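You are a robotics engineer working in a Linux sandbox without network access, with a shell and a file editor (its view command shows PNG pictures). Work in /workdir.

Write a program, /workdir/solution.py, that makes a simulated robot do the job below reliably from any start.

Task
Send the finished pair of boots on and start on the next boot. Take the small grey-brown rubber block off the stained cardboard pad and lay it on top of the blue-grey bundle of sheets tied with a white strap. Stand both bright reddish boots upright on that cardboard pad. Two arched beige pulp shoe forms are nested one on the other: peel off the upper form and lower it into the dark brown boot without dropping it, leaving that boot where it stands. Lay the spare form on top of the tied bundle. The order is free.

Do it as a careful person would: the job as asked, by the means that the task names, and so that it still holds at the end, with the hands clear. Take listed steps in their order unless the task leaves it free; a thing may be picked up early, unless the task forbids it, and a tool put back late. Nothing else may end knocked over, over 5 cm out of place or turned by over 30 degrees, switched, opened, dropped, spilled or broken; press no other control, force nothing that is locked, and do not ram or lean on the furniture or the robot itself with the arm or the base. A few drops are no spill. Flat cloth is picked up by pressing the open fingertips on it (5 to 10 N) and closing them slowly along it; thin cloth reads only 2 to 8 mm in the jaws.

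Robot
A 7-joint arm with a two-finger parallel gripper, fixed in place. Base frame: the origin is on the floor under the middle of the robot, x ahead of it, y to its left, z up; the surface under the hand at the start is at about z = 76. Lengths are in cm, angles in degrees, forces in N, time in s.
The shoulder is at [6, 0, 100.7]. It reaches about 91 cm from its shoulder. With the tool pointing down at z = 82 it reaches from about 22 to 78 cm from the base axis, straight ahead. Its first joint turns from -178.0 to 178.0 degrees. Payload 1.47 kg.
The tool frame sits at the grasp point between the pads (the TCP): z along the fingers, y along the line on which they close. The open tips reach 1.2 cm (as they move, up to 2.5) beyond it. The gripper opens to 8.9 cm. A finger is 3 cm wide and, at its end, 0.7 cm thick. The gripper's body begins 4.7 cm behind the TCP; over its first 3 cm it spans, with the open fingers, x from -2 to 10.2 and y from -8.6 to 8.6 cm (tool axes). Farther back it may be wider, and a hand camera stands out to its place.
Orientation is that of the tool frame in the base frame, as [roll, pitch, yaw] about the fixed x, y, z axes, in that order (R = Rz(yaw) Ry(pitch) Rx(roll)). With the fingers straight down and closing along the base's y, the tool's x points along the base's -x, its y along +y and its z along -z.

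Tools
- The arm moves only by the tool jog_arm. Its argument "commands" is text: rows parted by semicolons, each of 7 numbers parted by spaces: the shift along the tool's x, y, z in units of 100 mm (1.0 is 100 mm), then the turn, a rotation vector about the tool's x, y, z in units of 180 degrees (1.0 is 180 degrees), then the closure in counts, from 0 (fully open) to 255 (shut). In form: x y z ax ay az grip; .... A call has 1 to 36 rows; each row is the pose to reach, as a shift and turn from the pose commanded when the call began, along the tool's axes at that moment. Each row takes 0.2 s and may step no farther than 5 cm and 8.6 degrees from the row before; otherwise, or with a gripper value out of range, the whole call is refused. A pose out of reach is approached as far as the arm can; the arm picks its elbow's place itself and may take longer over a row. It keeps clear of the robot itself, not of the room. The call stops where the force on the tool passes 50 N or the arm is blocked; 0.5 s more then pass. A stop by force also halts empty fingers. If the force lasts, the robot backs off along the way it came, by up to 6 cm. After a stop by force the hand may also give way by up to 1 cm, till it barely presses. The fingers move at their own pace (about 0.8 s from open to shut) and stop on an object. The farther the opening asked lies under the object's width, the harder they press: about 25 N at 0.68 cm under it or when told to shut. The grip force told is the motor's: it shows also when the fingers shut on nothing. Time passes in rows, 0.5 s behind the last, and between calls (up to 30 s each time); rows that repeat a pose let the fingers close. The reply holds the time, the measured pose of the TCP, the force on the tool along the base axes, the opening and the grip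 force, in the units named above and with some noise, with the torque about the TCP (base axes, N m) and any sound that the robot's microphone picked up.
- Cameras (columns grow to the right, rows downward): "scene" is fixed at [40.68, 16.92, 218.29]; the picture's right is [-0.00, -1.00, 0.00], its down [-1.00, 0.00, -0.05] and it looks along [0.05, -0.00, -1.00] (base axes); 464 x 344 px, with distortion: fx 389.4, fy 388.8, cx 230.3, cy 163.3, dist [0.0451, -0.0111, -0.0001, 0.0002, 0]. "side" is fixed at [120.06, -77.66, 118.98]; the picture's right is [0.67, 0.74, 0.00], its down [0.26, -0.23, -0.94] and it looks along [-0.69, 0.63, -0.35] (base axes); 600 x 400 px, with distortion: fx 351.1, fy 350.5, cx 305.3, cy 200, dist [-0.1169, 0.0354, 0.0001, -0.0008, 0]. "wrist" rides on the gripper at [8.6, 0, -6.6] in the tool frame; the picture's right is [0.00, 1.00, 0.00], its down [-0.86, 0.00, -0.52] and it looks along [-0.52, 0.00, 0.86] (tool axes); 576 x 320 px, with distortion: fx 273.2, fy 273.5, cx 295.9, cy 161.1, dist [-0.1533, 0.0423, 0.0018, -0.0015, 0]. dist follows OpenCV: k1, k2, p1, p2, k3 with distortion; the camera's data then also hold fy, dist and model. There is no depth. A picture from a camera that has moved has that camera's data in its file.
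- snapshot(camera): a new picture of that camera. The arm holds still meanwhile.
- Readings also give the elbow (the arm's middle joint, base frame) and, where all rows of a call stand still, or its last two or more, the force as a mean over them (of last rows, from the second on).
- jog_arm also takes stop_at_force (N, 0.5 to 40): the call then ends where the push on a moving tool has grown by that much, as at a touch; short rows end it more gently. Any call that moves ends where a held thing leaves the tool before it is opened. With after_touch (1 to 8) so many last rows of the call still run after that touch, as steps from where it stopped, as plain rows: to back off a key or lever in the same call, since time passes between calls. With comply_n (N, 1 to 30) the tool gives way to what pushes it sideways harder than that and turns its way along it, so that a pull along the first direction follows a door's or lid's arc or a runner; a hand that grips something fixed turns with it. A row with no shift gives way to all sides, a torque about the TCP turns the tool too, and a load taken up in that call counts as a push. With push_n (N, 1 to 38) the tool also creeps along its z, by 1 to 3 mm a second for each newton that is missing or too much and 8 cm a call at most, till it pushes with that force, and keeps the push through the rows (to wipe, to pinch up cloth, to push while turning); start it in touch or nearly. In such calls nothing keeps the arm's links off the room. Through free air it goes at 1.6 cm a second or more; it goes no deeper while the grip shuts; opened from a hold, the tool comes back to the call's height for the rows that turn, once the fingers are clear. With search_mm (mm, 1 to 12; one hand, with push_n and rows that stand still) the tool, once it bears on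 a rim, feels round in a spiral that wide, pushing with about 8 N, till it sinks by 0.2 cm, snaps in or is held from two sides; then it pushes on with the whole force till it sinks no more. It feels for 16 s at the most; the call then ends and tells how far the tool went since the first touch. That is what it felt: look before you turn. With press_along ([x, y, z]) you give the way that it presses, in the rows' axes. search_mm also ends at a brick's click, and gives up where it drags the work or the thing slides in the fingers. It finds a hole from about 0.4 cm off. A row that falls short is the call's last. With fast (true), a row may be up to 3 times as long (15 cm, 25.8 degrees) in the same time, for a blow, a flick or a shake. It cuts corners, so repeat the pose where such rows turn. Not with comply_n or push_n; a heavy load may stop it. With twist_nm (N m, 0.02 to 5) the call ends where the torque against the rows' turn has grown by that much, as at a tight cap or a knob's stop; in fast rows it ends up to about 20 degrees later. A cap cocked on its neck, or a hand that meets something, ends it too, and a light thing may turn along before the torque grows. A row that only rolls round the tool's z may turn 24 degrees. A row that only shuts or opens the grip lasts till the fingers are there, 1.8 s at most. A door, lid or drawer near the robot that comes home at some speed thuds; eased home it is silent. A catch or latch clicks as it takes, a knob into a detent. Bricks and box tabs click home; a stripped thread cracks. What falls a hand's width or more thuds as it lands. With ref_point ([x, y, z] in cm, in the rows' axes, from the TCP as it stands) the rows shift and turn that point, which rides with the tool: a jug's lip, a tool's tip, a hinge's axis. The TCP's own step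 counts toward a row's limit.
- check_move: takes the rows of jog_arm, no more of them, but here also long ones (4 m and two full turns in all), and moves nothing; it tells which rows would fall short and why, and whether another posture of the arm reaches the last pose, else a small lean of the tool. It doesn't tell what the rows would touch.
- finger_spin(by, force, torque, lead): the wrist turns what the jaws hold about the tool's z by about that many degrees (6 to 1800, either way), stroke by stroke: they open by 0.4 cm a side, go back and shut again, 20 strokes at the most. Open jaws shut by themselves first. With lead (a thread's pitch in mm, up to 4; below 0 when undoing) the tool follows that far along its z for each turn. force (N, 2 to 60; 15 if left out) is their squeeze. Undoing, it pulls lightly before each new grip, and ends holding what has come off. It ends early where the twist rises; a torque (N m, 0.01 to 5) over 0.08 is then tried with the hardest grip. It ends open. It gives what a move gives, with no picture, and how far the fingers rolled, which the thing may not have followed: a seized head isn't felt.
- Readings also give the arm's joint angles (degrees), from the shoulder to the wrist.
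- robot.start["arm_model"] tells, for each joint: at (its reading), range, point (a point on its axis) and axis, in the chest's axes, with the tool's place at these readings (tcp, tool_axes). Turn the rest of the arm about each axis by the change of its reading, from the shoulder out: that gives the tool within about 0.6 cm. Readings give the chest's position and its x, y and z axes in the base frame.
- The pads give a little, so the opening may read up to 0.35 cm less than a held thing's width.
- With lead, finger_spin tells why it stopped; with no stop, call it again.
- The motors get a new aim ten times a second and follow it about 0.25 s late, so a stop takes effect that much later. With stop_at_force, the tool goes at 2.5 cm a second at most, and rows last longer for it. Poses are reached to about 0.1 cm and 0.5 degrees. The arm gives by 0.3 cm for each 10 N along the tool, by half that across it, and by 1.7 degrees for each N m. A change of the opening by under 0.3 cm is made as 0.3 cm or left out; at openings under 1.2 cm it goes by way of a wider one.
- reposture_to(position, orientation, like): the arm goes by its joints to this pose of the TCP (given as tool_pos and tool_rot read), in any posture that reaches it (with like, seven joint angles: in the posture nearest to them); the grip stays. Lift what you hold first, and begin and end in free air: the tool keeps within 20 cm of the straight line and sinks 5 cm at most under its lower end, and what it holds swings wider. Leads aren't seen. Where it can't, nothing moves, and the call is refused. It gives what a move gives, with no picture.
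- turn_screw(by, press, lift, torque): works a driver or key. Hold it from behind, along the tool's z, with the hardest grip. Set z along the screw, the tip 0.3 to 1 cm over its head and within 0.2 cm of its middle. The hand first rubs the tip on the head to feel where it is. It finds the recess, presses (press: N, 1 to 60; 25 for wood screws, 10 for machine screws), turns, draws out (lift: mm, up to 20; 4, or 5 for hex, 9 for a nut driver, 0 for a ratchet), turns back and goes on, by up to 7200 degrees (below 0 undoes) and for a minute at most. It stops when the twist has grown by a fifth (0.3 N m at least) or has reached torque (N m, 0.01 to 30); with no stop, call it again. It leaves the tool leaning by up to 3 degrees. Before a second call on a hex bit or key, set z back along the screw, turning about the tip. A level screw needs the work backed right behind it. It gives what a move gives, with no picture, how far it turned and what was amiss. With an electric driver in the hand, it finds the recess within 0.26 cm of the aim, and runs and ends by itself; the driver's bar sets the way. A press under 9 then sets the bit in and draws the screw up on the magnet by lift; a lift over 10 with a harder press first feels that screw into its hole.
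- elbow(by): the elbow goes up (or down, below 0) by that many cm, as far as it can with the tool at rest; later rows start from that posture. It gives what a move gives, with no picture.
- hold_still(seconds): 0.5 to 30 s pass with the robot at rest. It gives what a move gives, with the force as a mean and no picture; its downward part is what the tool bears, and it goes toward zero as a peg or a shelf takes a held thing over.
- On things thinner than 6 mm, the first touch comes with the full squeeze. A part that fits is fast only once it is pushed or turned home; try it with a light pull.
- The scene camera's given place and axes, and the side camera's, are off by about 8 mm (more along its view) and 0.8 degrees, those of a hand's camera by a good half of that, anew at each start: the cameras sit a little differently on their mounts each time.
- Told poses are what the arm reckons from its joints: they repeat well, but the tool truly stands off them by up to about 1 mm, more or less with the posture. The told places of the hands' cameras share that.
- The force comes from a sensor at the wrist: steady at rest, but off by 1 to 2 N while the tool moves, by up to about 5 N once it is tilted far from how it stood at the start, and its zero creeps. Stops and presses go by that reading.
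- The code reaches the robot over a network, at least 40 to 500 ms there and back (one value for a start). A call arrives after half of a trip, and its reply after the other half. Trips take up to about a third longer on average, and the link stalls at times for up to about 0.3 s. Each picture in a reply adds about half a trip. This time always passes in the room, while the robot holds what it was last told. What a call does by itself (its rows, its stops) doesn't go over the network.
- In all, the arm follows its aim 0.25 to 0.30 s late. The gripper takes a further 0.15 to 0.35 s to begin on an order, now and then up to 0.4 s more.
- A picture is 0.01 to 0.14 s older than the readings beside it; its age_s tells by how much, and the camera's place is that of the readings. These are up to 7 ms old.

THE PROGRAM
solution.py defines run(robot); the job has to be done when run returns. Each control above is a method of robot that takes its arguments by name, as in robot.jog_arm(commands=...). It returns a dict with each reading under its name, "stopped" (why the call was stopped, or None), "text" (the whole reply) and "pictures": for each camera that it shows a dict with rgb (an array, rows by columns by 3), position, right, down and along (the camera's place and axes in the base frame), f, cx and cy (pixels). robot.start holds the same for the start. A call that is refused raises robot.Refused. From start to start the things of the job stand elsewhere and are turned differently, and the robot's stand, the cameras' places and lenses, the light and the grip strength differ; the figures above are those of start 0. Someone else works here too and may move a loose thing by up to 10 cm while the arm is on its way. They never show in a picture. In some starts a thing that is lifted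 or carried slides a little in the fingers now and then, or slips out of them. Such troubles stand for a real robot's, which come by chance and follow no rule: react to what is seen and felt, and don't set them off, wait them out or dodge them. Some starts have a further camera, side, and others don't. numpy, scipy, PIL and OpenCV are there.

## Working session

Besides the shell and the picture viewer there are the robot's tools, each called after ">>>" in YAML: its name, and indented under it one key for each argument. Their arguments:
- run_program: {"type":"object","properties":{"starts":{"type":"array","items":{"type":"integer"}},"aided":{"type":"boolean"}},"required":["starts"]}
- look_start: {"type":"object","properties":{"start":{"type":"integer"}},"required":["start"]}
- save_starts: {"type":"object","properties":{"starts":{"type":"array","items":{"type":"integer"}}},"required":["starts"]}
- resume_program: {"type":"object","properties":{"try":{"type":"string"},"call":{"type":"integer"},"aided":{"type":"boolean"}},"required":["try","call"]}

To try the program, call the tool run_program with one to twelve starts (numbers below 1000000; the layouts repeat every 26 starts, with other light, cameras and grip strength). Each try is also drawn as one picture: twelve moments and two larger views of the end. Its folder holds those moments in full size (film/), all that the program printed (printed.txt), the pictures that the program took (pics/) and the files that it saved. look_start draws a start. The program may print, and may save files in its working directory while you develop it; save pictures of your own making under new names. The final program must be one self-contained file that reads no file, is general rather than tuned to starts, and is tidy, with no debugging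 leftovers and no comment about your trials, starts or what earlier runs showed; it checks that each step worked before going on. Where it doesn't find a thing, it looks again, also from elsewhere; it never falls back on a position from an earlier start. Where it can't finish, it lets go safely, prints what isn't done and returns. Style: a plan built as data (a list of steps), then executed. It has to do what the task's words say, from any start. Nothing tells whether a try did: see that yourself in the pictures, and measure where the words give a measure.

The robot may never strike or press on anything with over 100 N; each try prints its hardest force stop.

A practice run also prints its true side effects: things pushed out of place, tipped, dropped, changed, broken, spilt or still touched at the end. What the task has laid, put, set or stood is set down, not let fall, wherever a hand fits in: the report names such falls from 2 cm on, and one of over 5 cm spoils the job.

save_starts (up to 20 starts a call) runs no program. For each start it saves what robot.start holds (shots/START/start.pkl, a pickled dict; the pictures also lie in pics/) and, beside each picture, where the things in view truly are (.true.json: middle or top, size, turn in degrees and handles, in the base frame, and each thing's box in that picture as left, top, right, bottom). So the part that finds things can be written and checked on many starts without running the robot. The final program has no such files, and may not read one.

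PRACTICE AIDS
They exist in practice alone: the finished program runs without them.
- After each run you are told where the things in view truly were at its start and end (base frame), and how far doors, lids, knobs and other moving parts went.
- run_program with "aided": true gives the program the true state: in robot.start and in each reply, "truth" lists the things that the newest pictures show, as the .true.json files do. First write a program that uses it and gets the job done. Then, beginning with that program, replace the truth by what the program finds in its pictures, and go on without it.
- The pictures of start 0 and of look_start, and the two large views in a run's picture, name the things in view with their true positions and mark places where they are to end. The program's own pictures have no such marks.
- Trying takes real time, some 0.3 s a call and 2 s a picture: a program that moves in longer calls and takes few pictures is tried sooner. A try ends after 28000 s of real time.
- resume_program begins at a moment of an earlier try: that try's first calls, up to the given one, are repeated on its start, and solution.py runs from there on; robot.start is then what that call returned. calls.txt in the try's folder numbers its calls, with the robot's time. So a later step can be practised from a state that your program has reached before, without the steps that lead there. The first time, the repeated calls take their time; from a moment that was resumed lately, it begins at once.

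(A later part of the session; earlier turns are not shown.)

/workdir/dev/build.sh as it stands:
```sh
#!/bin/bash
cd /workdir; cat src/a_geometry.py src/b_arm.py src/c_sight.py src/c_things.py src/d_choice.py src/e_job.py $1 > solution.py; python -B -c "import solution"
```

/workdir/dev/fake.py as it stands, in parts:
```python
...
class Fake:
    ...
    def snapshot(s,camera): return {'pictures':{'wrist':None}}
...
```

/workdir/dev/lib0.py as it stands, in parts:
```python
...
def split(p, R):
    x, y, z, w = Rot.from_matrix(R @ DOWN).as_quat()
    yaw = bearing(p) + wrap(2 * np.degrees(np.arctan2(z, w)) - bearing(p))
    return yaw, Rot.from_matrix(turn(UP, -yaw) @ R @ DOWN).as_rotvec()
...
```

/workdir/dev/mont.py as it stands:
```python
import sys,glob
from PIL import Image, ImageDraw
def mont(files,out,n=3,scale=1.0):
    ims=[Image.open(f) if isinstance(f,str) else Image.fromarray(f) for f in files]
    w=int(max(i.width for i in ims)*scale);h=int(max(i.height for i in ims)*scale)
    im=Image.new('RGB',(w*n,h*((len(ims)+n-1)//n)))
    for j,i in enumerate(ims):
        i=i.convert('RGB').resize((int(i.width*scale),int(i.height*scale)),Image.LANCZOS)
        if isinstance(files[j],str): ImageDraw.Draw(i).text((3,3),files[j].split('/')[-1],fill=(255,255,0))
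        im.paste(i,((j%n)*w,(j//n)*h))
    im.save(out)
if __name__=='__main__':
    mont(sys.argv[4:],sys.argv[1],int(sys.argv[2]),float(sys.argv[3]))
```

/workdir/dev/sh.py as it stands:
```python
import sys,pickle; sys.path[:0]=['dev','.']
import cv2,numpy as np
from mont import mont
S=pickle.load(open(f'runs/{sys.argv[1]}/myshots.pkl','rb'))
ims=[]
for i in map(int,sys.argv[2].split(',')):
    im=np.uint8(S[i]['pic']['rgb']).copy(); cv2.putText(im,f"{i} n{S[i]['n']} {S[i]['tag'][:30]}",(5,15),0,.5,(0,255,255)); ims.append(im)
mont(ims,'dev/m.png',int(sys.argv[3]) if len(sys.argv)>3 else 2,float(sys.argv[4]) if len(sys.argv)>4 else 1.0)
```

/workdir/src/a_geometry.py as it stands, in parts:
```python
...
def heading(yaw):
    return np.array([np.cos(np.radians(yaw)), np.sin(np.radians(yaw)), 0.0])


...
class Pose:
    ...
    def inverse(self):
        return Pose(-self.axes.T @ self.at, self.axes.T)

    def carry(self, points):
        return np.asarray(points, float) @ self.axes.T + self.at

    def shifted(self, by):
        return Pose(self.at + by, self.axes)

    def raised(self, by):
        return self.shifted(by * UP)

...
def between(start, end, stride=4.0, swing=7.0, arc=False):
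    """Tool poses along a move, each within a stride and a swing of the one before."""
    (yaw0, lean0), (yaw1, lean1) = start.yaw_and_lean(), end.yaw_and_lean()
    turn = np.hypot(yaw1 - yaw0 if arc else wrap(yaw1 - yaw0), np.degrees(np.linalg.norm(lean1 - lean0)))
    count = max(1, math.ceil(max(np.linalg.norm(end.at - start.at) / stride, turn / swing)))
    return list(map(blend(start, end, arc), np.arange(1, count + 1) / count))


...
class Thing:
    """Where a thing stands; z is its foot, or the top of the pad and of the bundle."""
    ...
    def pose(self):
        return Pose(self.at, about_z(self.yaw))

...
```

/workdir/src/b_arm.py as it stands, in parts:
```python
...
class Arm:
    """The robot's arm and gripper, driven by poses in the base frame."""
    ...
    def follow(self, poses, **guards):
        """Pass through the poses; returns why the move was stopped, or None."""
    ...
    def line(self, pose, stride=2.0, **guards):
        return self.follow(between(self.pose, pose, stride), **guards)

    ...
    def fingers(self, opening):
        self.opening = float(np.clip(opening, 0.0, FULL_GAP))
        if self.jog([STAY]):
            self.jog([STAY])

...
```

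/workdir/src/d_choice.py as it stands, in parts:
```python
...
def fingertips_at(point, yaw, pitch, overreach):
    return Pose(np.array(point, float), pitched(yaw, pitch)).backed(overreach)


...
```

```bash
cd /workdir && grep -l -i crack runs/*/*.txt | head -20; grep -h -i -B3 crack runs/0[0-3]*/printed.txt | cut -c1-170 | head -50; cat > dev/gf.py <<'E'
import re,glob,sys
for run in sorted(sum([glob.glob(a) for a in sys.argv[1:]],[])):
    out=[];on=False;last=None
    try: L=open(run+'/log.txt').readlines()
    except: continue
    mx=0
    for l in L:
        m=re.match(r'(\d+) (\S+) t .* gap (\S+) (\S+) q',l)
        if not m: continue
        tag=m.group(2); mx=max(mx,float(m.group(4)))
        if 'pinch_lightly' in tag or 'has_hold' in tag or 'pinch' in tag or 'tighten' in tag:
            if not on: out.append('\n    ' )
            on=True
            if float(m.group(4))>.7 or 'has_hold' in tag: out.append(('H' if 'has_hold' in tag else '')+m.group(3)+'/'+m.group(4)+('!' if 'left' in l else ''))
        elif 'let_go' in tag or 'recover' in tag:
            if on: out.append('end '+last)
            on=False
        last=m.group(3)+'/'+m.group(4)
    print(run[5:],'max',mx,*out)
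E
python dev/gf.py 'runs/04[357]*'
```

```text
runs/047_start1053/log.txt
runs/047_start1053/printed.txt
043_start20 max 27.5 
     5.4/2.5 5.4/7.0 H5.4/16.5 end 5.4/16.7 
     5.8/6.6 5.8/7.4 H5.72/16.4 end 5.72/15.5
043_start21 max 27.8 
     5.39/10.7 5.39/7.9 H5.39/18.3 end 5.39/18.5
043_start22 max 23.8 
     5.36/1.4 5.36/7.5 5.33/5.6 H5.33/13.3 end 5.33/13.3 
     5.95/1.5 5.93/7.9 5.93/5.4 H5.88/12.5 end 5.88/12.1
043_start23 max 27.4 
     5.4/2.5 5.36/7.6 H5.4/17.0 end 5.36/17.6 
     5.99/3.0 5.92/13.0 5.92/9.7 H5.83/16.3 end 5.83/17.3
045_start1040 max 21.0 
     5.36/1.7 5.36/9.1 5.36/4.7 H5.36/11.3 end 5.36/11.8 
     5.79/4.0 5.79/6.0 H5.76/11.5 end 5.72/11.0
045_start1041 max 27.4 
     5.36/1.6 5.36/11.9 5.36/6.5 H5.36/15.6 end 5.36/14.9 
     5.21/7.0 5.21/5.7 H5.17/14.0 end 5.17/13.9 
     5.17/4.6 5.17/7.8 H4.48/0.1! H4.48/0.0 H4.2/0.0 H3.88/0.1 end 3.88/0.1 
     5.24/7.1 5.24/5.9 H5.21/13.8 end 5.21/13.8 
     5.28/0.9 5.24/7.5 5.24/7.4 H4.56/0.0! H4.56/0.0 H4.28/0.0 H3.95/0.2 end 3.95/0.2 
     5.21/6.8 5.21/5.7 H5.17/13.6 end 5.17/14.1 
     5.21/7.0 5.21/6.1 H4.52/0.1! H4.52/0.1 H4.24/0.1 H3.91/0.1 end 3.91/0.1
045_start1042 max 25.1 
     5.36/2.4 5.36/13.4 5.36/7.3 H5.36/18.8 end 5.36/18.6 
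     5.8/6.0 5.8/7.2 H5.73/15.7 end 5.73/14.6
045_start1043 max 27.2 
     5.45/2.7 5.45/4.8 H5.45/15.1 end 5.4/15.5 
     5.8/6.7 5.84/5.7 H5.75/14.4 end 5.75/13.9
045_start1044 max 27.5 
     5.4/2.1 5.4/6.4 H5.4/13.5 end 5.4/13.1 
     5.81/4.9 5.81/5.7 H5.74/11.9 end 5.74/11.3
045_start1045 max 21.0 
     5.4/1.7 5.4/5.6 H5.4/14.0 end 5.4/13.4 
     5.8/6.4 5.8/5.7 H5.76/12.5 end 5.76/12.6
045_start1046 max 25.6 
     5.39/2.5 5.37/4.3 H5.39/13.8 end 5.37/13.9 
     5.81/5.2 5.83/5.3 H5.81/13.4 end 5.81/13.7
045_start1047 max 19.6 
     5.41/2.1 5.41/3.2 H5.41/10.8 end 5.41/11.2 
     5.8/4.2 5.8/3.9 H5.77/10.5 end 5.77/9.9
045_start1048 max 27.6 
     5.34/2.0 5.34/9.6 5.34/6.3 H5.34/15.2 end 5.34/15.7 
     5.81/5.1 5.81/5.6 H5.77/14.4 end 5.77/14.0
045_start1049 max 27.9 
     5.37/1.8 5.37/9.1 5.37/6.2 H5.37/15.5 end 5.32/15.2 
     5.83/7.2 5.83/5.7 H5.75/14.7 end 5.75/14.2
045_start1050 max 27.3 
     5.32/8.6 5.32/5.9 H5.32/12.6 end 5.32/12.6 
     5.56/7.7 5.56/6.3 H5.52/14.6 end 5.48/14.5
045_start1051 max 27.6 
     5.36/2.0 5.36/12.3 5.36/6.3 H5.36/15.5 end 5.36/15.4 
     5.76/4.5 5.76/6.8 H5.72/14.5 end 5.68/16.4
047_start1041 max 27.3 
     5.32/25.5 5.36/10.8! 5.36/10.5 5.36/6.4 H5.36/15.0 end 5.36/15.2 
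     5.87/0.8 5.79/8.3 5.79/8.3 H5.76/15.4 end 5.76/14.6
047_start1046 max 25.7 
     5.37/1.7 5.37/8.0 5.37/5.7 H5.37/14.9 end 5.37/14.7 
     5.83/5.2 5.83/5.0 H5.81/13.0 end 5.81/13.2
047_start1050 max 28.0 
     5.32/9.0 5.32/6.5 H5.32/12.3 end 5.32/12.6 
     5.68/1.1 5.64/4.0 H5.56/11.5 end 5.56/11.5
047_start1052 max 27.6 
     5.4/3.0 5.4/9.1 H5.36/17.2 end 5.32/16.3 
     5.52/7.1 5.52/9.0 H5.32/16.1 H4.44/0.1! H4.6/0.0 H4.32/0.0 H4.0/0.1 end 4.0/0.1 
     5.48/6.9 5.48/9.2 H5.48/21.1 end 5.48/20.9 
     5.88/1.3 5.8/10.0 5.8/10.9 H5.64/15.0 H5.52/24.1 end 5.52/23.3
047_start1053 max 27.9 
     5.37/1.5 5.37/13.7 5.37/7.4 H5.37/21.2 end 5.37/20.6 
     5.81/8.7 5.81/7.5 H5.7/14.9 H5.4/16.3 end 5.4/16.6
047_start1054 max 28.0 
     5.31/24.7 5.36/10.7! 5.41/10.9 5.36/5.9 H5.36/15.1 end 5.36/15.8 
     5.8/6.6 5.8/5.5 H5.73/15.9 end 5.73/16.1
047_start1055 max 27.4 
     5.4/2.3 5.4/7.4 H5.33/14.9 end 5.27/14.5 
     5.47/7.1 5.53/10.3 H4.61/0.0! H4.88/0.1 H4.55/0.1 H4.16/0.1 H3.89/0.1 end 3.89/0.1 
     5.53/6.7 5.47/5.6 H5.47/15.1 end 5.47/15.1 
     5.8/7.1 5.8/7.7 H5.76/16.8 end 5.76/16.4
047_start1056 max 27.8 
     5.39/2.8 5.39/5.0 H5.39/15.2 end 5.39/15.3 
     5.8/5.0 5.8/5.1 H5.74/16.0 end 5.74/16.2
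047_start1057 max 22.5 
     5.35/1.2 5.35/11.4 5.35/6.0 H5.35/17.1 end 5.35/17.1 
     5.76/7.1 5.76/9.0 H5.71/17.1 end 5.71/14.1
047_start1061 max 26.2 
     5.35/1.2 5.35/8.0 5.35/5.9 H5.35/14.5 end 5.35/14.4 
     5.59/1.1 5.57/7.9 5.57/6.2 H5.52/13.9 end 5.52/13.8
047_start1063 max 27.6 
     5.36/1.9 5.36/11.2 5.36/6.0 H5.36/15.5 end 5.36/15.6 
     5.68/1.7 5.6/6.5 5.6/7.4 H5.57/15.0 end 5.57/14.6
047_start1065 max 27.9 
     5.36/1.3 5.36/9.5 5.36/6.7 H5.36/15.6 end 5.36/14.9 
     5.76/4.0 5.72/4.8 H5.68/11.0 end 5.68/11.4
```

```bash
cd /workdir && grep -n "shot" runs/047_start1055/log.txt | sed -n 17,32p | cut -c1-80; python dev/sh.py 047_start1052 18,19,20,21,23,24 2 1.0
```

```text
118:99 picture<refresh<pick<peel_off<put_into shot 16
131:111 picture<check_grip<peel_off<put_into shot 17
135:114 picture<look_at<peel_off<put_into shot 18
138:117 picture<check_grip<set_down<peel_off<put_into shot 19
147:125 picture<look_at<peel_off<put_into shot 20
153:130 picture<refresh<pick<peel_off<put_into shot 21
175:151 picture<survey<look_round shot 22
179:155 picture<survey<look_round shot 23
183:159 picture<survey<look_round shot 24
187:163 picture<survey<look_round shot 25
191:167 picture<survey<look_round shot 26
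207:175 picture<look_at<peel_off<put_into shot 27
212:179 picture<refresh<pick<peel_off<put_into shot 28
225:191 picture<check_grip<peel_off<put_into shot 29
228:193 picture<look_at<peel_off<put_into shot 30
234:198 picture<look_at<put_into shot 31
```

View /workdir/dev/m.png

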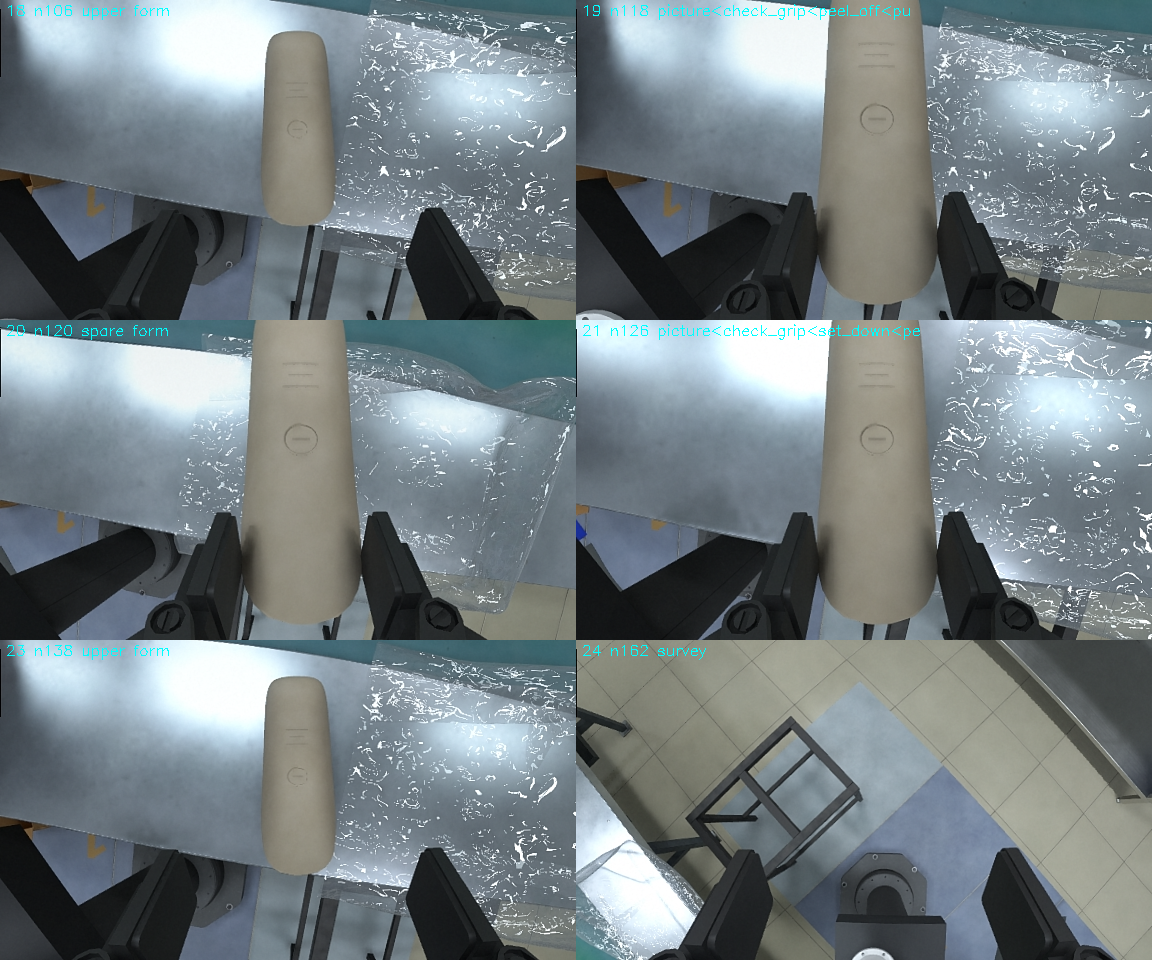

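```bash
cd /workdir && cat dev/peel.py; for r in runs/02[3-9]_* runs/03[0-6]_*; do echo "== $r $(wc -l < $r/printed.txt)"; head -c 500 $r/printed.txt | head -3 | cut -c1-160; done
```

```text
def run(robot):
    a=Arm(robot); last=[robot.start]; on=a.note
    def note(r): last[0]=r; return on(r)
    a.note=note
    r=robot.snapshot(camera='wrist'); last[0]={**last[0],**r}
    def forms(): return sorted([t for t in last[0]['truth'] if 'pulp' in t['name']],key=lambda t:-t['centre'][2])
    a.fingers(7.2)
    for pitch,x,z,under in TRIALS:
        f=tthing(forms()[0]); p=replace(f,z=76.4).pose@fingertips_at((x,0,z),0,pitch,2.1)
        a.line(p,1)
        a.fingers(5.9 if z<5 else 5.3)
        while a.gap<a.opening+0.12 and a.opening>2: a.fingers(a.opening-.32)
        w=a.gap
        if abs(a.opening-(w-under))>.04:
            if abs(a.opening-(w-under))<.32: a.fingers(w+.3)
            a.fingers(w-under)
        a.line(p.raised(1.6),.4); u,l=forms()
        print((pitch,x,z,under),'w',w,'gap',a.gap,a.squeeze,'upper %.1f t%d lower %.1f t%d'%(u['centre'][2]-81.3,u['tilt'],l['centre'][2]-80.9,l['tilt']),'off %.1f'%tthing(l).pose.inverse().carry(u['centre'])[0],'BOTH' if l['centre'][2]>81.1 else '')
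        a.line(p.raised(.05),.4); a.fingers(7.2)
== runs/023_start0 24
--- 0 0 0
5 tip [-3.7 -0.  20.4] F [-0.2 -0.2  0.1] form [-2.1  0.1 13.5] 1.0 57 boot [0.  0.1] 43.0 0 
8 tip [-6.1 -0.  18.7] F [-0.4 -1.3 -0.4] form [-2.2 -0.  12.7] 0.0 37 boot [0.  0.1] 43.0 0 STOP
== runs/024_start0 25
0 tip [-4.5 -0.1 25.9] F [ 0.  -0.4 -0.2] form [-3.7  0.  18.8] 0.0 64 boot [0.  0.1] 43.0 0 
1 tip [-4.2  0.  25.3] F [ 0.2 -0.2 -0.1] form [-3.4  0.  18.3] 0.0 63 boot [0.  0.1] 43.0 0 
2 tip [-3.8  0.1 24.7] F [ 0.1 -0.2 -0.1] form [-3.  -0.  17.6] 0.0 64 boot [0.  0.1] 43.0 0 
== runs/025_start0 21
front -1.6 14.2 80 corner [-7.  16.6] [-0.3 -0.3  0.3] free
back  -2.9 14.2 80 corner [-8.3 16.6] [ 0.2 -0.4  0.2] touch
  down -3.7 14.4 77 corner [-9.3 16.5] [ 0.4 -0.1  0. ] touch
== runs/026_start0 11
top tip [-2.4  0.  36.1] F [ 0.3 -0.1 -0.1] g 5.24 8.1 form [-2.8  0.  29. ] 0.0 73 [20.1 37.8] boot [0.  0.1] 43.0 0  
32 tip [-2.4  0.  31.9] F [ 0.2 -0.1 -0.2] g 5.24 8.3 form [-2.8 -0.  24.8] 0.0 73 [15.9 33.7] boot [0.  0.1] 43.0 0  
30 tip [-2.4  0.  30. ] F [ 0.2 -0.4 -0.1] g 5.24 8.4 form [-2.8 -0.  22.9] -1.0 73 [14.  31.8] boot [0.  0.1] 43.0 0  
== runs/027_start0 30
top tip [-2.4  0.  36. ] F [ 0.1 -0.1 -0.1] g 5.24 8.1 form [-2.5  0.1 28.9] 0.0 71 [20.  37.9] boot [0.  0.1] 43.0 0  
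(-2.5, 24, 74) tip [-2.5  0.  23.9] F [-0.1 -0.2 -0.3] g 5.24 8.1 form [-2.6 -0.  16.8] 0.0 71 [ 7.9 25.8] boot [0.  0.1] 43.0 0  
(-2.6, 22.5, 72) tip [-2.6 -0.  22.5] F [-0.1 -0.1 -0.1] g 5.24 8.4 form [-2.5 -0.  15.4] -1.0 69 [ 6.4 24.5] boot [0.  0.1] 43.0 0  
== runs/028_start0 25
(-2.2, 15, 68) tip [-2.9 -0.  22. ] F [ 0.1 -0.4 -0.4] g 5.24 8.7 form [-2.3 -0.1 15. ] 0.0 65 [ 5.8 24.1] boot [0.  0.1] 43.0 0  
(-2.0, 14, 63) tip [-3.3 -0.  20.9] F [ 0.2 -0.4 -0.1] g 5.24 8.2 form [-2. -0. 14.] 0.0 60 [ 4.7 23.2] boot [0.  0.1] 43.0 0  
(-2.0, 13, 58) tip [-3.9  0.  19.8] F [ 0.  -0.4 -0.3] g 5.24 8.6 form [-2.   0.1 13. ] 0.0 55 [ 3.8 22.2] boot [0.  0.1] 43.0 0  
== runs/029_start0 5
4.64 tip [-10.4   0.   36. ] F [-0.1 -0.2 -0.2] g 5.24 14.8 form [-7.9  0.1 29.4] 0.0 49 [20.2 38.5] boot [0.  0.1] 43.0 0  
4.32 tip [-10.4   0.   36. ] F [ 0.2 -0.4 -0.2] g 5.24 23.9 form [-7.9  0.1 29.4] 0.0 49 [20.2 38.5] boot [0.  0.1] 43.0 0  
4.0 tip [-10.4   0.   36. ] F [ 0.1 -0.4 -0.2] g 5.24 24.3 form [-7.9  0.1 29.4] 0.0 49 [20.2 38.5] boot [0.  0.1] 43.0 0  
== runs/030_start0 18
(0, 0, 0, 0, 0) inhand 62 n 8 max at 1 [0.3, -0.4, -0.1]
    tip [-5.  -0.1 17.6] F [-0.1 -0.2  0. ] g 5.24 15.1 form [-1.4 -0.1 11.5] 0.0 40 [ 2.6 20.3] boot [0.  0.1] 43.0 0  
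(-0.3, 0, 0, 0, 0) inhand 62 n 4 max at 4 [2.3, -0.3, 4.4]
== runs/031_start0 40
(0.4, 0) inhand 62
    [-2.3 20. ] 72 (+0) 
    [-2.  16.9] 72 (+0) 
== runs/032_start0 43
(1.0, -7) inhand 62
    [-2.2 19.9] 69 (+4) 
    [-1.9 16.9] 68 (+3) 
== runs/033_start0 6
err 0.4 0.3 0.3 -3 3
[0, 0, 0, [0.2, -1.4, 0.3], 0, [0.6, -1.7, 0.5], [0.5, -0.9, -0.2], 0, 0]
in tip [-4.4  0.2 18.2] F [ 0.2 -0.3  0.2] g 5.24 14.4 form [-1.3 -0.  11.8] -2.0 44 [ 2.8 20.9] boot [0.  0.1] 42.0 0  
== runs/034_start0 6
err -0.4 -0.3 0.3 -3 -3
[0, [0.2, -0.8, 0.5], [0.0, -1.0, 0.0], [0.3, -1.3, 0.2], [0.5, -0.8, 0.1], 0, 0, [0.5, -0.8, 0.1], [0.5, -0.8, -0.2]]
in tip [-5.3  0.2 17.6] F [ 0.5 -0.8 -0.2] g 5.24 14.4 form [-1.3 -0.  11.8] -2.0 35 [ 3.2 20.3] boot [0.  0.1] 42.0 0  
== runs/035_start0 6
err 0.4 -0.3 0.3 -3 3
[0, [-0.1, -1.3, 0.0], [0.2, -1.5, 0.7], [0.6, -1.6, 0.7], [0.9, -1.8, 0.6], 0, [1.0, -2.3, 7.2]]
in tip [-3.   0.1 18.6] F [ 1.  -2.3  7.2] g 5.24 14.9 form [-1.8 -0.1 11.5] -2.0 60 [ 2.3 20.8] boot [-0.1  0.2] 42.0 0  
== runs/036_start0 6
err 0.4 -0.3 0.3 -3 3
[0, 0, [0.0, -1.4, 0.5], [1.0, -1.4, 0.3], 0, 0, [-0.5, -1.7, 5.8], [-0.6, -1.2, 10.8]]
in tip [-3.6  0.1 18.2] F [-0.6 -1.2 10.8] g 5.28 16.0 form [-1.9  0.  11.4] -2.0 55 [ 2.2 20.7] boot [-0.1  0.2] 42.0 0  
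```

```bash
cd /workdir && grep -l "lower" runs/0[12]*/printed.txt; for r in $(grep -l "upper.*lower" runs/0[12]*/printed.txt); do echo == $r; cut -c1-110 $r; done | head -90; cat dev/aided.sh; grep -n "def tthing" -A12 dev/*.py | head -30
```

```text
runs/022_start0/printed.txt
#!/bin/bash
cd /workdir; cat src/a_geometry.py src/b_arm.py dev/c_aided.py src/d_choice.py src/e_job.py dev/z_rec.py > solution.py
dev/c_aided.py:4:def tthing(t):
dev/c_aided.py-5-    c=t.get('centre') or t.get('top'); n=t['name']
dev/c_aided.py-6-    if 'block' in n: return Thing('block',c[0],c[1],c[2]-1.1,t['yaw'])
dev/c_aided.py-7-    if 'pad' in n: return Thing('pad',c[0],c[1],75.9,t['yaw'])
dev/c_aided.py-8-    if 'bundle' in n: return Thing('bundle',c[0],c[1],81.5,t['yaw'])
dev/c_aided.py-9-    if 'boot' in n:
dev/c_aided.py-10-        o=np.array(c)+heading(t['yaw']+90)*(0.14 if 'left' in n else -0.14)
dev/c_aided.py-11-        return Thing('boot',o[0],o[1],t['foot_top_z'][0],t['yaw'])
dev/c_aided.py-12-    if 'pulp' in n: return Thing('form',c[0],c[1],c[2]-4.9,t['yaw'])
dev/c_aided.py-13-class Eyes:
dev/c_aided.py-14-    def __init__(s,robot): s.robot=robot
dev/c_aided.py-15-    def view(s,arm,tag):
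dev/c_aided.py-16-        r=s.robot.snapshot(camera='wrist')
```

```bash
cd /workdir && cat > dev/peel2.py <<'E'

def tform(t): c=t['centre']; return Thing('form',c[0],c[1],76.4,t['yaw'])
def run(robot):
    a=Arm(robot); last=[robot.start]; on=a.note
    def note(r): last[0]=r; return on(r)
    a.note=note
    r=robot.snapshot(camera='wrist'); last[0]={**last[0],**r}
    def forms(): return sorted([t for t in last[0]['truth'] if 'pulp' in t['name']],key=lambda t:-t['centre'][2])
    a.fingers(7.2)
    for pitch,x,z in TRIALS:
        out=[]
        for under in BITES:
            p=tform(forms()[0]).pose@fingertips_at((x,0,z),0,pitch,2.1)
            a.line(p,1); a.fingers(5.9)
            while a.gap<a.opening+0.12 and a.squeeze<2 and a.opening>3.5: a.fingers(a.opening-.32)
            w=a.gap; a.fingers(w+.3); a.fingers(w-under)
            a.line(p.raised(1.4),.5); u,l=forms()
            s='%4.1f%s'%(a.squeeze,'B' if l['centre'][2]>81.1 else 'u' if u['centre'][2]>81.9 else '-')+('t%d'%u['tilt'] if u['tilt']>3 else '')
            if under==BITES[-1] and 'u' in s:
                a.fingers(a.opening-.32); s+='>%.0f'%a.squeeze
            out.append(s.ljust(8))
            a.line(p.raised(.05),.5); a.fingers(7.2)
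        u,l=forms()
        print(pitch,x,z,'w',w,*out,'off %.1f'%tform(l).pose.inverse().carry(u['centre'])[0])
BITES=(0.18,0.3)
TRIALS=[(62,x,z) for z in (6.4,6.8,7.2) for x in (-6.9,-6.6,-6.3,-6.0,-5.7,-5.4)]
E
dev/build.sh dev/peel2.py; sed -n 104,107p runs/047_start1052/calls.txt | cut -c1-80
```

```text
104 173.0 s reposture_to
105 173.8 s jog_arm
106 173.9 s snapshot
107 175.2 s jog_arm
```

>>> resume_program:
  try: "047_start1052"
  call: 105
  aided: true

```text
start 1052: the program ran to its end; ended at 630 s after 360 calls; force stops 0; side effects: none; picture: runs/048_start1052/film.png
truly, at the start (base frame, cm): crepe rubber block middle [48.1, 59.2, 77.0], turned -47.0 degrees; tied sheet bundle top [0.7, 57.0, 81.5], turned -47.0 degrees; reddish right boot middle [45.7, 15.6, 85.8], turned 22.0 degrees; stained cardboard pad middle [59.9, 53.8, 75.7], turned -47.0 degrees; reddish left boot middle [40.6, 23.8, 85.9], turned 29.0 degrees; pulp shoe form middle [54.3, 3.3, 81.3], turned 55.0 degrees; dark right boot middle [26.0, 34.6, 85.8], turned 55.0 degrees; pulp shoe form middle [54.3, 3.3, 80.9], turned 55.0 degrees
truly, at the end (base frame, cm): crepe rubber block middle [-7.6, 63.3, 82.6], turned 44.0 degrees; tied sheet bundle top [0.7, 57.0, 81.5], turned -47.0 degrees; reddish right boot middle [64.5, 48.9, 85.7], turned 97.0 degrees; stained cardboard pad middle [60.0, 53.8, 75.7], turned -47.0 degrees; reddish left boot middle [51.1, 63.8, 85.7], turned 82.0 degrees; pulp shoe form middle [55.4, 4.5, 81.3], turned 58.0 degrees; dark right boot middle [26.0, 34.6, 85.8], turned 55.0 degrees; pulp shoe form middle [54.9, 3.7, 80.9], turned 58.0 degrees; clear form bag middle [71.7, -13.3, 78.0]
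62 -6.9 6.4 w 5.36  4.2u     7.6u>24 off 0.1
62 -6.6 6.4 w 5.4  4.3u     9.3ut4>26 off 0.1
62 -6.3 6.4 w 5.4  6.0u    10.7Bt4  off 0.1
62 -6.0 6.4 w 5.48  5.2ut4   7.0Bt4  off 0.3
62 -5.7 6.4 w 5.52  7.3B     9.7ut4>21 off 0.4
62 -5.4 6.4 w 5.56  7.4ut4   8.0ut4>21 off 0.5
62 -6.9 6.8 w 5.2  6.5B    10.1Bt4  off 0.4
62 -6.6 6.8 w 5.24  3.4Bt4  10.1Bt4  off 0.4
62 -6.3 6.8 w 5.32  3.7Bt4  10.2Bt4  off 0.4
62 -6.0 6.8 w 5.28  5.0ut4   6.7ut4>16 off 1.2
62 -5.7 6.8 w 5.32  3.9Bt5   6.7ut5>16 off 1.2
62 -5.4 6.8 w 5.32  3.2B     7.8ut4>16 off 0.8
62 -6.9 7.2 w 5.12  7.3Bt4  10.0Bt4  off 0.9
62 -6.6 7.2 w 5.12  3.5B    13.7Bt5  off 0.9
62 -6.3 7.2 w 5.12  5.7Bt4   9.4ut4>15 off 0.9
62 -6.0 7.2 w 5.2  3.2ut4   7.5Bt4  off 1.0
62 -5.7 7.2 w 5.2  4.0Bt4   7.9ut4>18 off 0.9
62 -5.4 7.2 w 5.16  7.3Bt4   9.9Bt4  off 0.9
```

```bash
cd /workdir && cat > dev/peel2.py <<'E'

def tform(t): c=t['centre']; return Thing('form',c[0],c[1],76.4,t['yaw'])
def run(robot):
    a=Arm(robot); last=[robot.start]; on=a.note
    def note(r): last[0]=r; return on(r)
    a.note=note
    r=robot.snapshot(camera='wrist'); last[0]={**last[0],**r}
    def forms(): return sorted([t for t in last[0]['truth'] if 'pulp' in t['name']],key=lambda t:-t['centre'][2])
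    print(forms())
    a.fingers(7.2)
    for pitch,z,under in TRIALS:
        out=[]
        for x in XS:
            u,l=forms(); off=tform(l).pose.inverse().carry(u['centre'])[0]
            p=tform(u).pose@fingertips_at((x,0,z),0,pitch,2.1)
            a.line(p,1); a.fingers(6.2 if z<6.3 else 5.9)
            while a.gap<a.opening+0.12 and a.squeeze<2 and a.opening>3.5: a.fingers(a.opening-.32)
            w=a.gap; a.fingers(w+.3); a.fingers(w-under)
            a.line(p.raised(1.2),.5); u,l=forms()
            s='%.1f %.2f %2.0f%s'%(off,w,a.squeeze,'B' if l['centre'][2]>81.1 else 'u' if u['centre'][2]>81.7 else '-')+'%d'%u['tilt']
            out.append(s.rjust(15))
            if 'u' in s: p=p.shifted(-(tform(l).pose.inverse().carry(u['centre'])[0]-0.0)*heading(u['yaw'])); a.line(p.raised(1.2))
            a.line(p.raised(.05),.5); a.fingers(7.2)
        print(pitch,z,'|'.join(out))
XS=(-7.2,-6.8,-6.4,-6.0,-5.6,-5.2)
TRIALS=[(62,z,.26) for z in (5.6,6.0,6.4,6.8,5.2,4.6)]
E
dev/build.sh dev/peel2.py
```

```text
(no output)
```

>>> resume_program:
  try: "047_start1052"
  call: 105
  aided: true

```text
start 1052: the program ran to its end; ended at 611 s after 360 calls; force stops 0; side effects: none; picture: runs/049_start1052/film.png
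truly, at the start (base frame, cm): crepe rubber block middle [48.1, 59.2, 77.0], turned -47.0 degrees; tied sheet bundle top [0.7, 57.0, 81.5], turned -47.0 degrees; reddish right boot middle [45.7, 15.6, 85.8], turned 22.0 degrees; stained cardboard pad middle [59.9, 53.8, 75.7], turned -47.0 degrees; reddish left boot middle [40.6, 23.8, 85.9], turned 29.0 degrees; pulp shoe form middle [54.3, 3.3, 81.3], turned 55.0 degrees; dark right boot middle [26.0, 34.6, 85.8], turned 55.0 degrees; pulp shoe form middle [54.3, 3.3, 80.9], turned 55.0 degrees
truly, at the end (base frame, cm): crepe rubber block middle [-7.6, 63.3, 82.6], turned 44.0 degrees; tied sheet bundle top [0.7, 57.0, 81.5], turned -47.0 degrees; reddish right boot middle [64.5, 48.9, 85.7], turned 97.0 degrees; stained cardboard pad middle [60.0, 53.8, 75.7], turned -47.0 degrees; reddish left boot middle [51.1, 63.8, 85.7], turned 82.0 degrees; pulp shoe form middle [54.6, 3.2, 81.2], turned 53.0 degrees; dark right boot middle [26.0, 34.6, 85.8], turned 55.0 degrees; pulp shoe form middle [54.5, 3.1, 80.9], turned 53.0 degrees; clear form bag middle [71.7, -13.3, 78.0]
[{'name': 'pulp shoe form', 'centre': [54.3, 3.3, 81.3], 'size': [15.5, 6.9, 10.0], 'yaw': 55.0, 'tilt': 3, 'foot_top_z': [75.8, 86.7]}, {'name': 'pulp shoe form', 'centre': [54.3, 3.3, 80.9], 'size': [15.5, 6.9, 10.0], 'yaw': 55.0, 'tilt': 3, 'foot_top_z': [75.4, 86.3]}]
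62 5.6   0.0 5.52  8u4| -0.1 5.64  7u3|  0.1 5.68  5u4|  0.1 5.72  8u3|  0.0 5.80  8u4|  0.1 5.84  8u3
62 6.0   0.2 5.40  7B4|  0.3 5.48  8B4|  0.3 5.52  8B4|  0.3 5.60  8B3|  0.3 5.64  8u4| -0.1 5.72  7u3
62 6.4  -0.1 5.40  4B3| -0.1 5.44  5B3|  0.0 5.48  4u3|  0.0 5.48  8u3|  0.1 5.56  8u3| -0.1 5.64  7u3
62 6.8   0.0 5.20  8u3|  0.0 5.28  8u3|  0.0 5.32  8u4| -0.1 5.40  7B3|  0.1 5.48  5u3|  0.1 5.36  8u3
62 5.2   0.0 5.68  7u3|  0.0 5.72  7u3|  0.0 5.76  8u3| -0.1 5.88  8u3|  0.0 5.92  7u3|  0.0 5.96  8u3
62 4.6   0.1 5.84  8u4|  0.0 5.88  8u4|  0.0 5.92  7u3|  0.1 6.00  7u3|  0.2 6.04  8B3|  0.2 6.04  9B4
```

```bash
cd /workdir && cat > dev/peel2.py <<'E'

def tform(t): c=t['centre']; return Thing('form',c[0],c[1],76.4,t['yaw'])
def run(robot):
    a=Arm(robot); last=[robot.start]; on=a.note; rng=np.random.default_rng(SEED); log=open('peel.txt','w')
    def note(r):
        last[0]=r
        if 'crack' in r['text']: print('CRACK',a.gap,a.squeeze,a.opening); print('#crack',file=log)
        return on(r)
    a.note=note
    r=robot.snapshot(camera='wrist'); last[0]={**last[0],**r}
    def forms(): return sorted([t for t in last[0]['truth'] if 'pulp' in t['name']],key=lambda t:-t['centre'][2])
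    def offset(): u,l=forms(); return tform(l).pose.inverse().carry(u['centre'])[0]
    home=tform(forms()[1])
    a.fingers(7.2)
    def trial(x,z,count):
        u,l=forms(); off=offset(); g=fingertips_at((x,rng.normal()*.12,z),rng.normal()*.7,62,2.1)
        p=tform(u).pose@g
        a.line(p,1); a.fingers(6.2 if z<6.0 else 5.9)
        while a.gap<a.opening+0.12 and a.squeeze<2 and a.opening>3.5: a.fingers(a.opening-.32)
        w=a.gap; f0=a.squeeze; a.fingers(w+.3); a.fingers(w-rng.uniform(.17,.3))
        a.line(p.raised(1.2),.5); u,l=forms(); f1=a.squeeze
        s='B' if l['centre'][2]>81.1 else 'u' if u['centre'][2]>81.7 else '-'
        if s=='u' and count and f1<9:
            a.fingers(a.opening-.32)
            if a.squeeze<2: s='D'
        print(count,'%.2f %.2f %.2f'%(x,z,off),w,f0,f1,a.squeeze,s,u['tilt'],file=log,flush=True)
        if s=='u': p=p.shifted(-(offset()-0.02)*heading(u['yaw']))
        if s=='B': p=p.shifted(home.at-tform(l).at)
        a.follow([p.raised(1.2)]*2+between(p.raised(1.2),p.raised(.05),.4)); a.fingers(7.2)
    for n in range(N):
        for k in range(8):
            if abs(offset())<.16: break
            trial(rng.uniform(-5.7,-5.1),rng.uniform(6.2,6.7),0)
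        trial(rng.uniform(-7.1,-4.9),rng.uniform(5.3,7.0),1)
SEED,N=1,170
E
dev/build.sh dev/peel2.py
```

```text
(no output)
```

>>> resume_program:
  try: "047_start1052"
  call: 105
  aided: true

```text
start 1052: the program ran to its end; ended at 2572 s after 1811 calls; force stops 0; side effects: none; picture: runs/050_start1052/film.png
truly, at the start (base frame, cm): crepe rubber block middle [48.1, 59.2, 77.0], turned -47.0 degrees; tied sheet bundle top [0.7, 57.0, 81.5], turned -47.0 degrees; reddish right boot middle [45.7, 15.6, 85.8], turned 22.0 degrees; stained cardboard pad middle [59.9, 53.8, 75.7], turned -47.0 degrees; reddish left boot middle [40.6, 23.8, 85.9], turned 29.0 degrees; pulp shoe form middle [54.3, 3.3, 81.3], turned 55.0 degrees; dark right boot middle [26.0, 34.6, 85.8], turned 55.0 degrees; pulp shoe form middle [54.3, 3.3, 80.9], turned 55.0 degrees
truly, at the end (base frame, cm): crepe rubber block middle [-7.6, 63.3, 82.6], turned 44.0 degrees; tied sheet bundle top [0.7, 57.0, 81.5], turned -47.0 degrees; reddish right boot middle [64.5, 48.9, 85.7], turned 97.0 degrees; stained cardboard pad middle [60.0, 53.8, 75.7], turned -47.0 degrees; reddish left boot middle [51.1, 63.8, 85.7], turned 82.0 degrees; pulp shoe form middle [54.4, 3.5, 81.2], turned 49.0 degrees; dark right boot middle [26.0, 34.6, 85.8], turned 55.0 degrees; pulp shoe form middle [54.2, 3.3, 80.9], turned 49.0 degrees; clear form bag middle [71.6, -13.5, 77.9]
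```

```bash
cd /workdir && cat > /tmp/pl.py <<'E'
import sys,cv2,numpy as np,collections
R=[l.split() for f in sys.argv[1:] for l in open(f) if l[0]!='#']
im=np.full((620,800,3),255,np.uint8)
P=lambda x,z:(int((x+7.3)*300),int((7.2-z)*300))
for x in np.arange(-7,-4.9,.5): cv2.line(im,P(x,5),P(x,7.2),(210,)*3); cv2.putText(im,'%.1f'%x,P(x,7.14),0,.4,(0,0,0))
for z in np.arange(5.5,7.1,.5): cv2.line(im,P(-7.3,z),P(-4.5,z),(210,)*3); cv2.putText(im,'%.1f'%z,P(-7.3,z),0,.4,(0,0,0))
for r in R:
    c={'B':(0,0,255),'u':(0,160,0),'D':(255,0,0),'-':(0,0,0)}[r[8]]
    cv2.circle(im,P(float(r[1]),float(r[2])),int(2+float(r[6])*.7),c,-1 if r[0]=='1' else 1)
    if r[8]=='B' or float(r[5])>14: cv2.putText(im,r[3]+(' F'+r[5] if float(r[5])>14 else ''),P(float(r[1])+.03,float(r[2])),0,.35,(0,0,0))
cv2.imwrite('dev/m.png',im)
print(collections.Counter((r[0],r[8]) for r in R))
T=np.array([[float(v) for v in r[5:8]] for r in R if r[0]=='1' and r[8]=='u']); print(np.percentile(T,[0,10,50,90,100],axis=0))
E
python /tmp/pl.py runs/050_start1052/peel.txt
```

```text
Counter({('1', 'u'): 158, ('0', 'u'): 10, ('1', 'B'): 10, ('1', '-'): 2, ('0', 'B'): 1})
[[ 1.9   3.1   9.  ]
 [ 2.87  4.17 10.2 ]
 [ 7.35  7.1  16.25]
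 [13.73  9.63 20.83]
 [14.4  10.6  26.6 ]]
```

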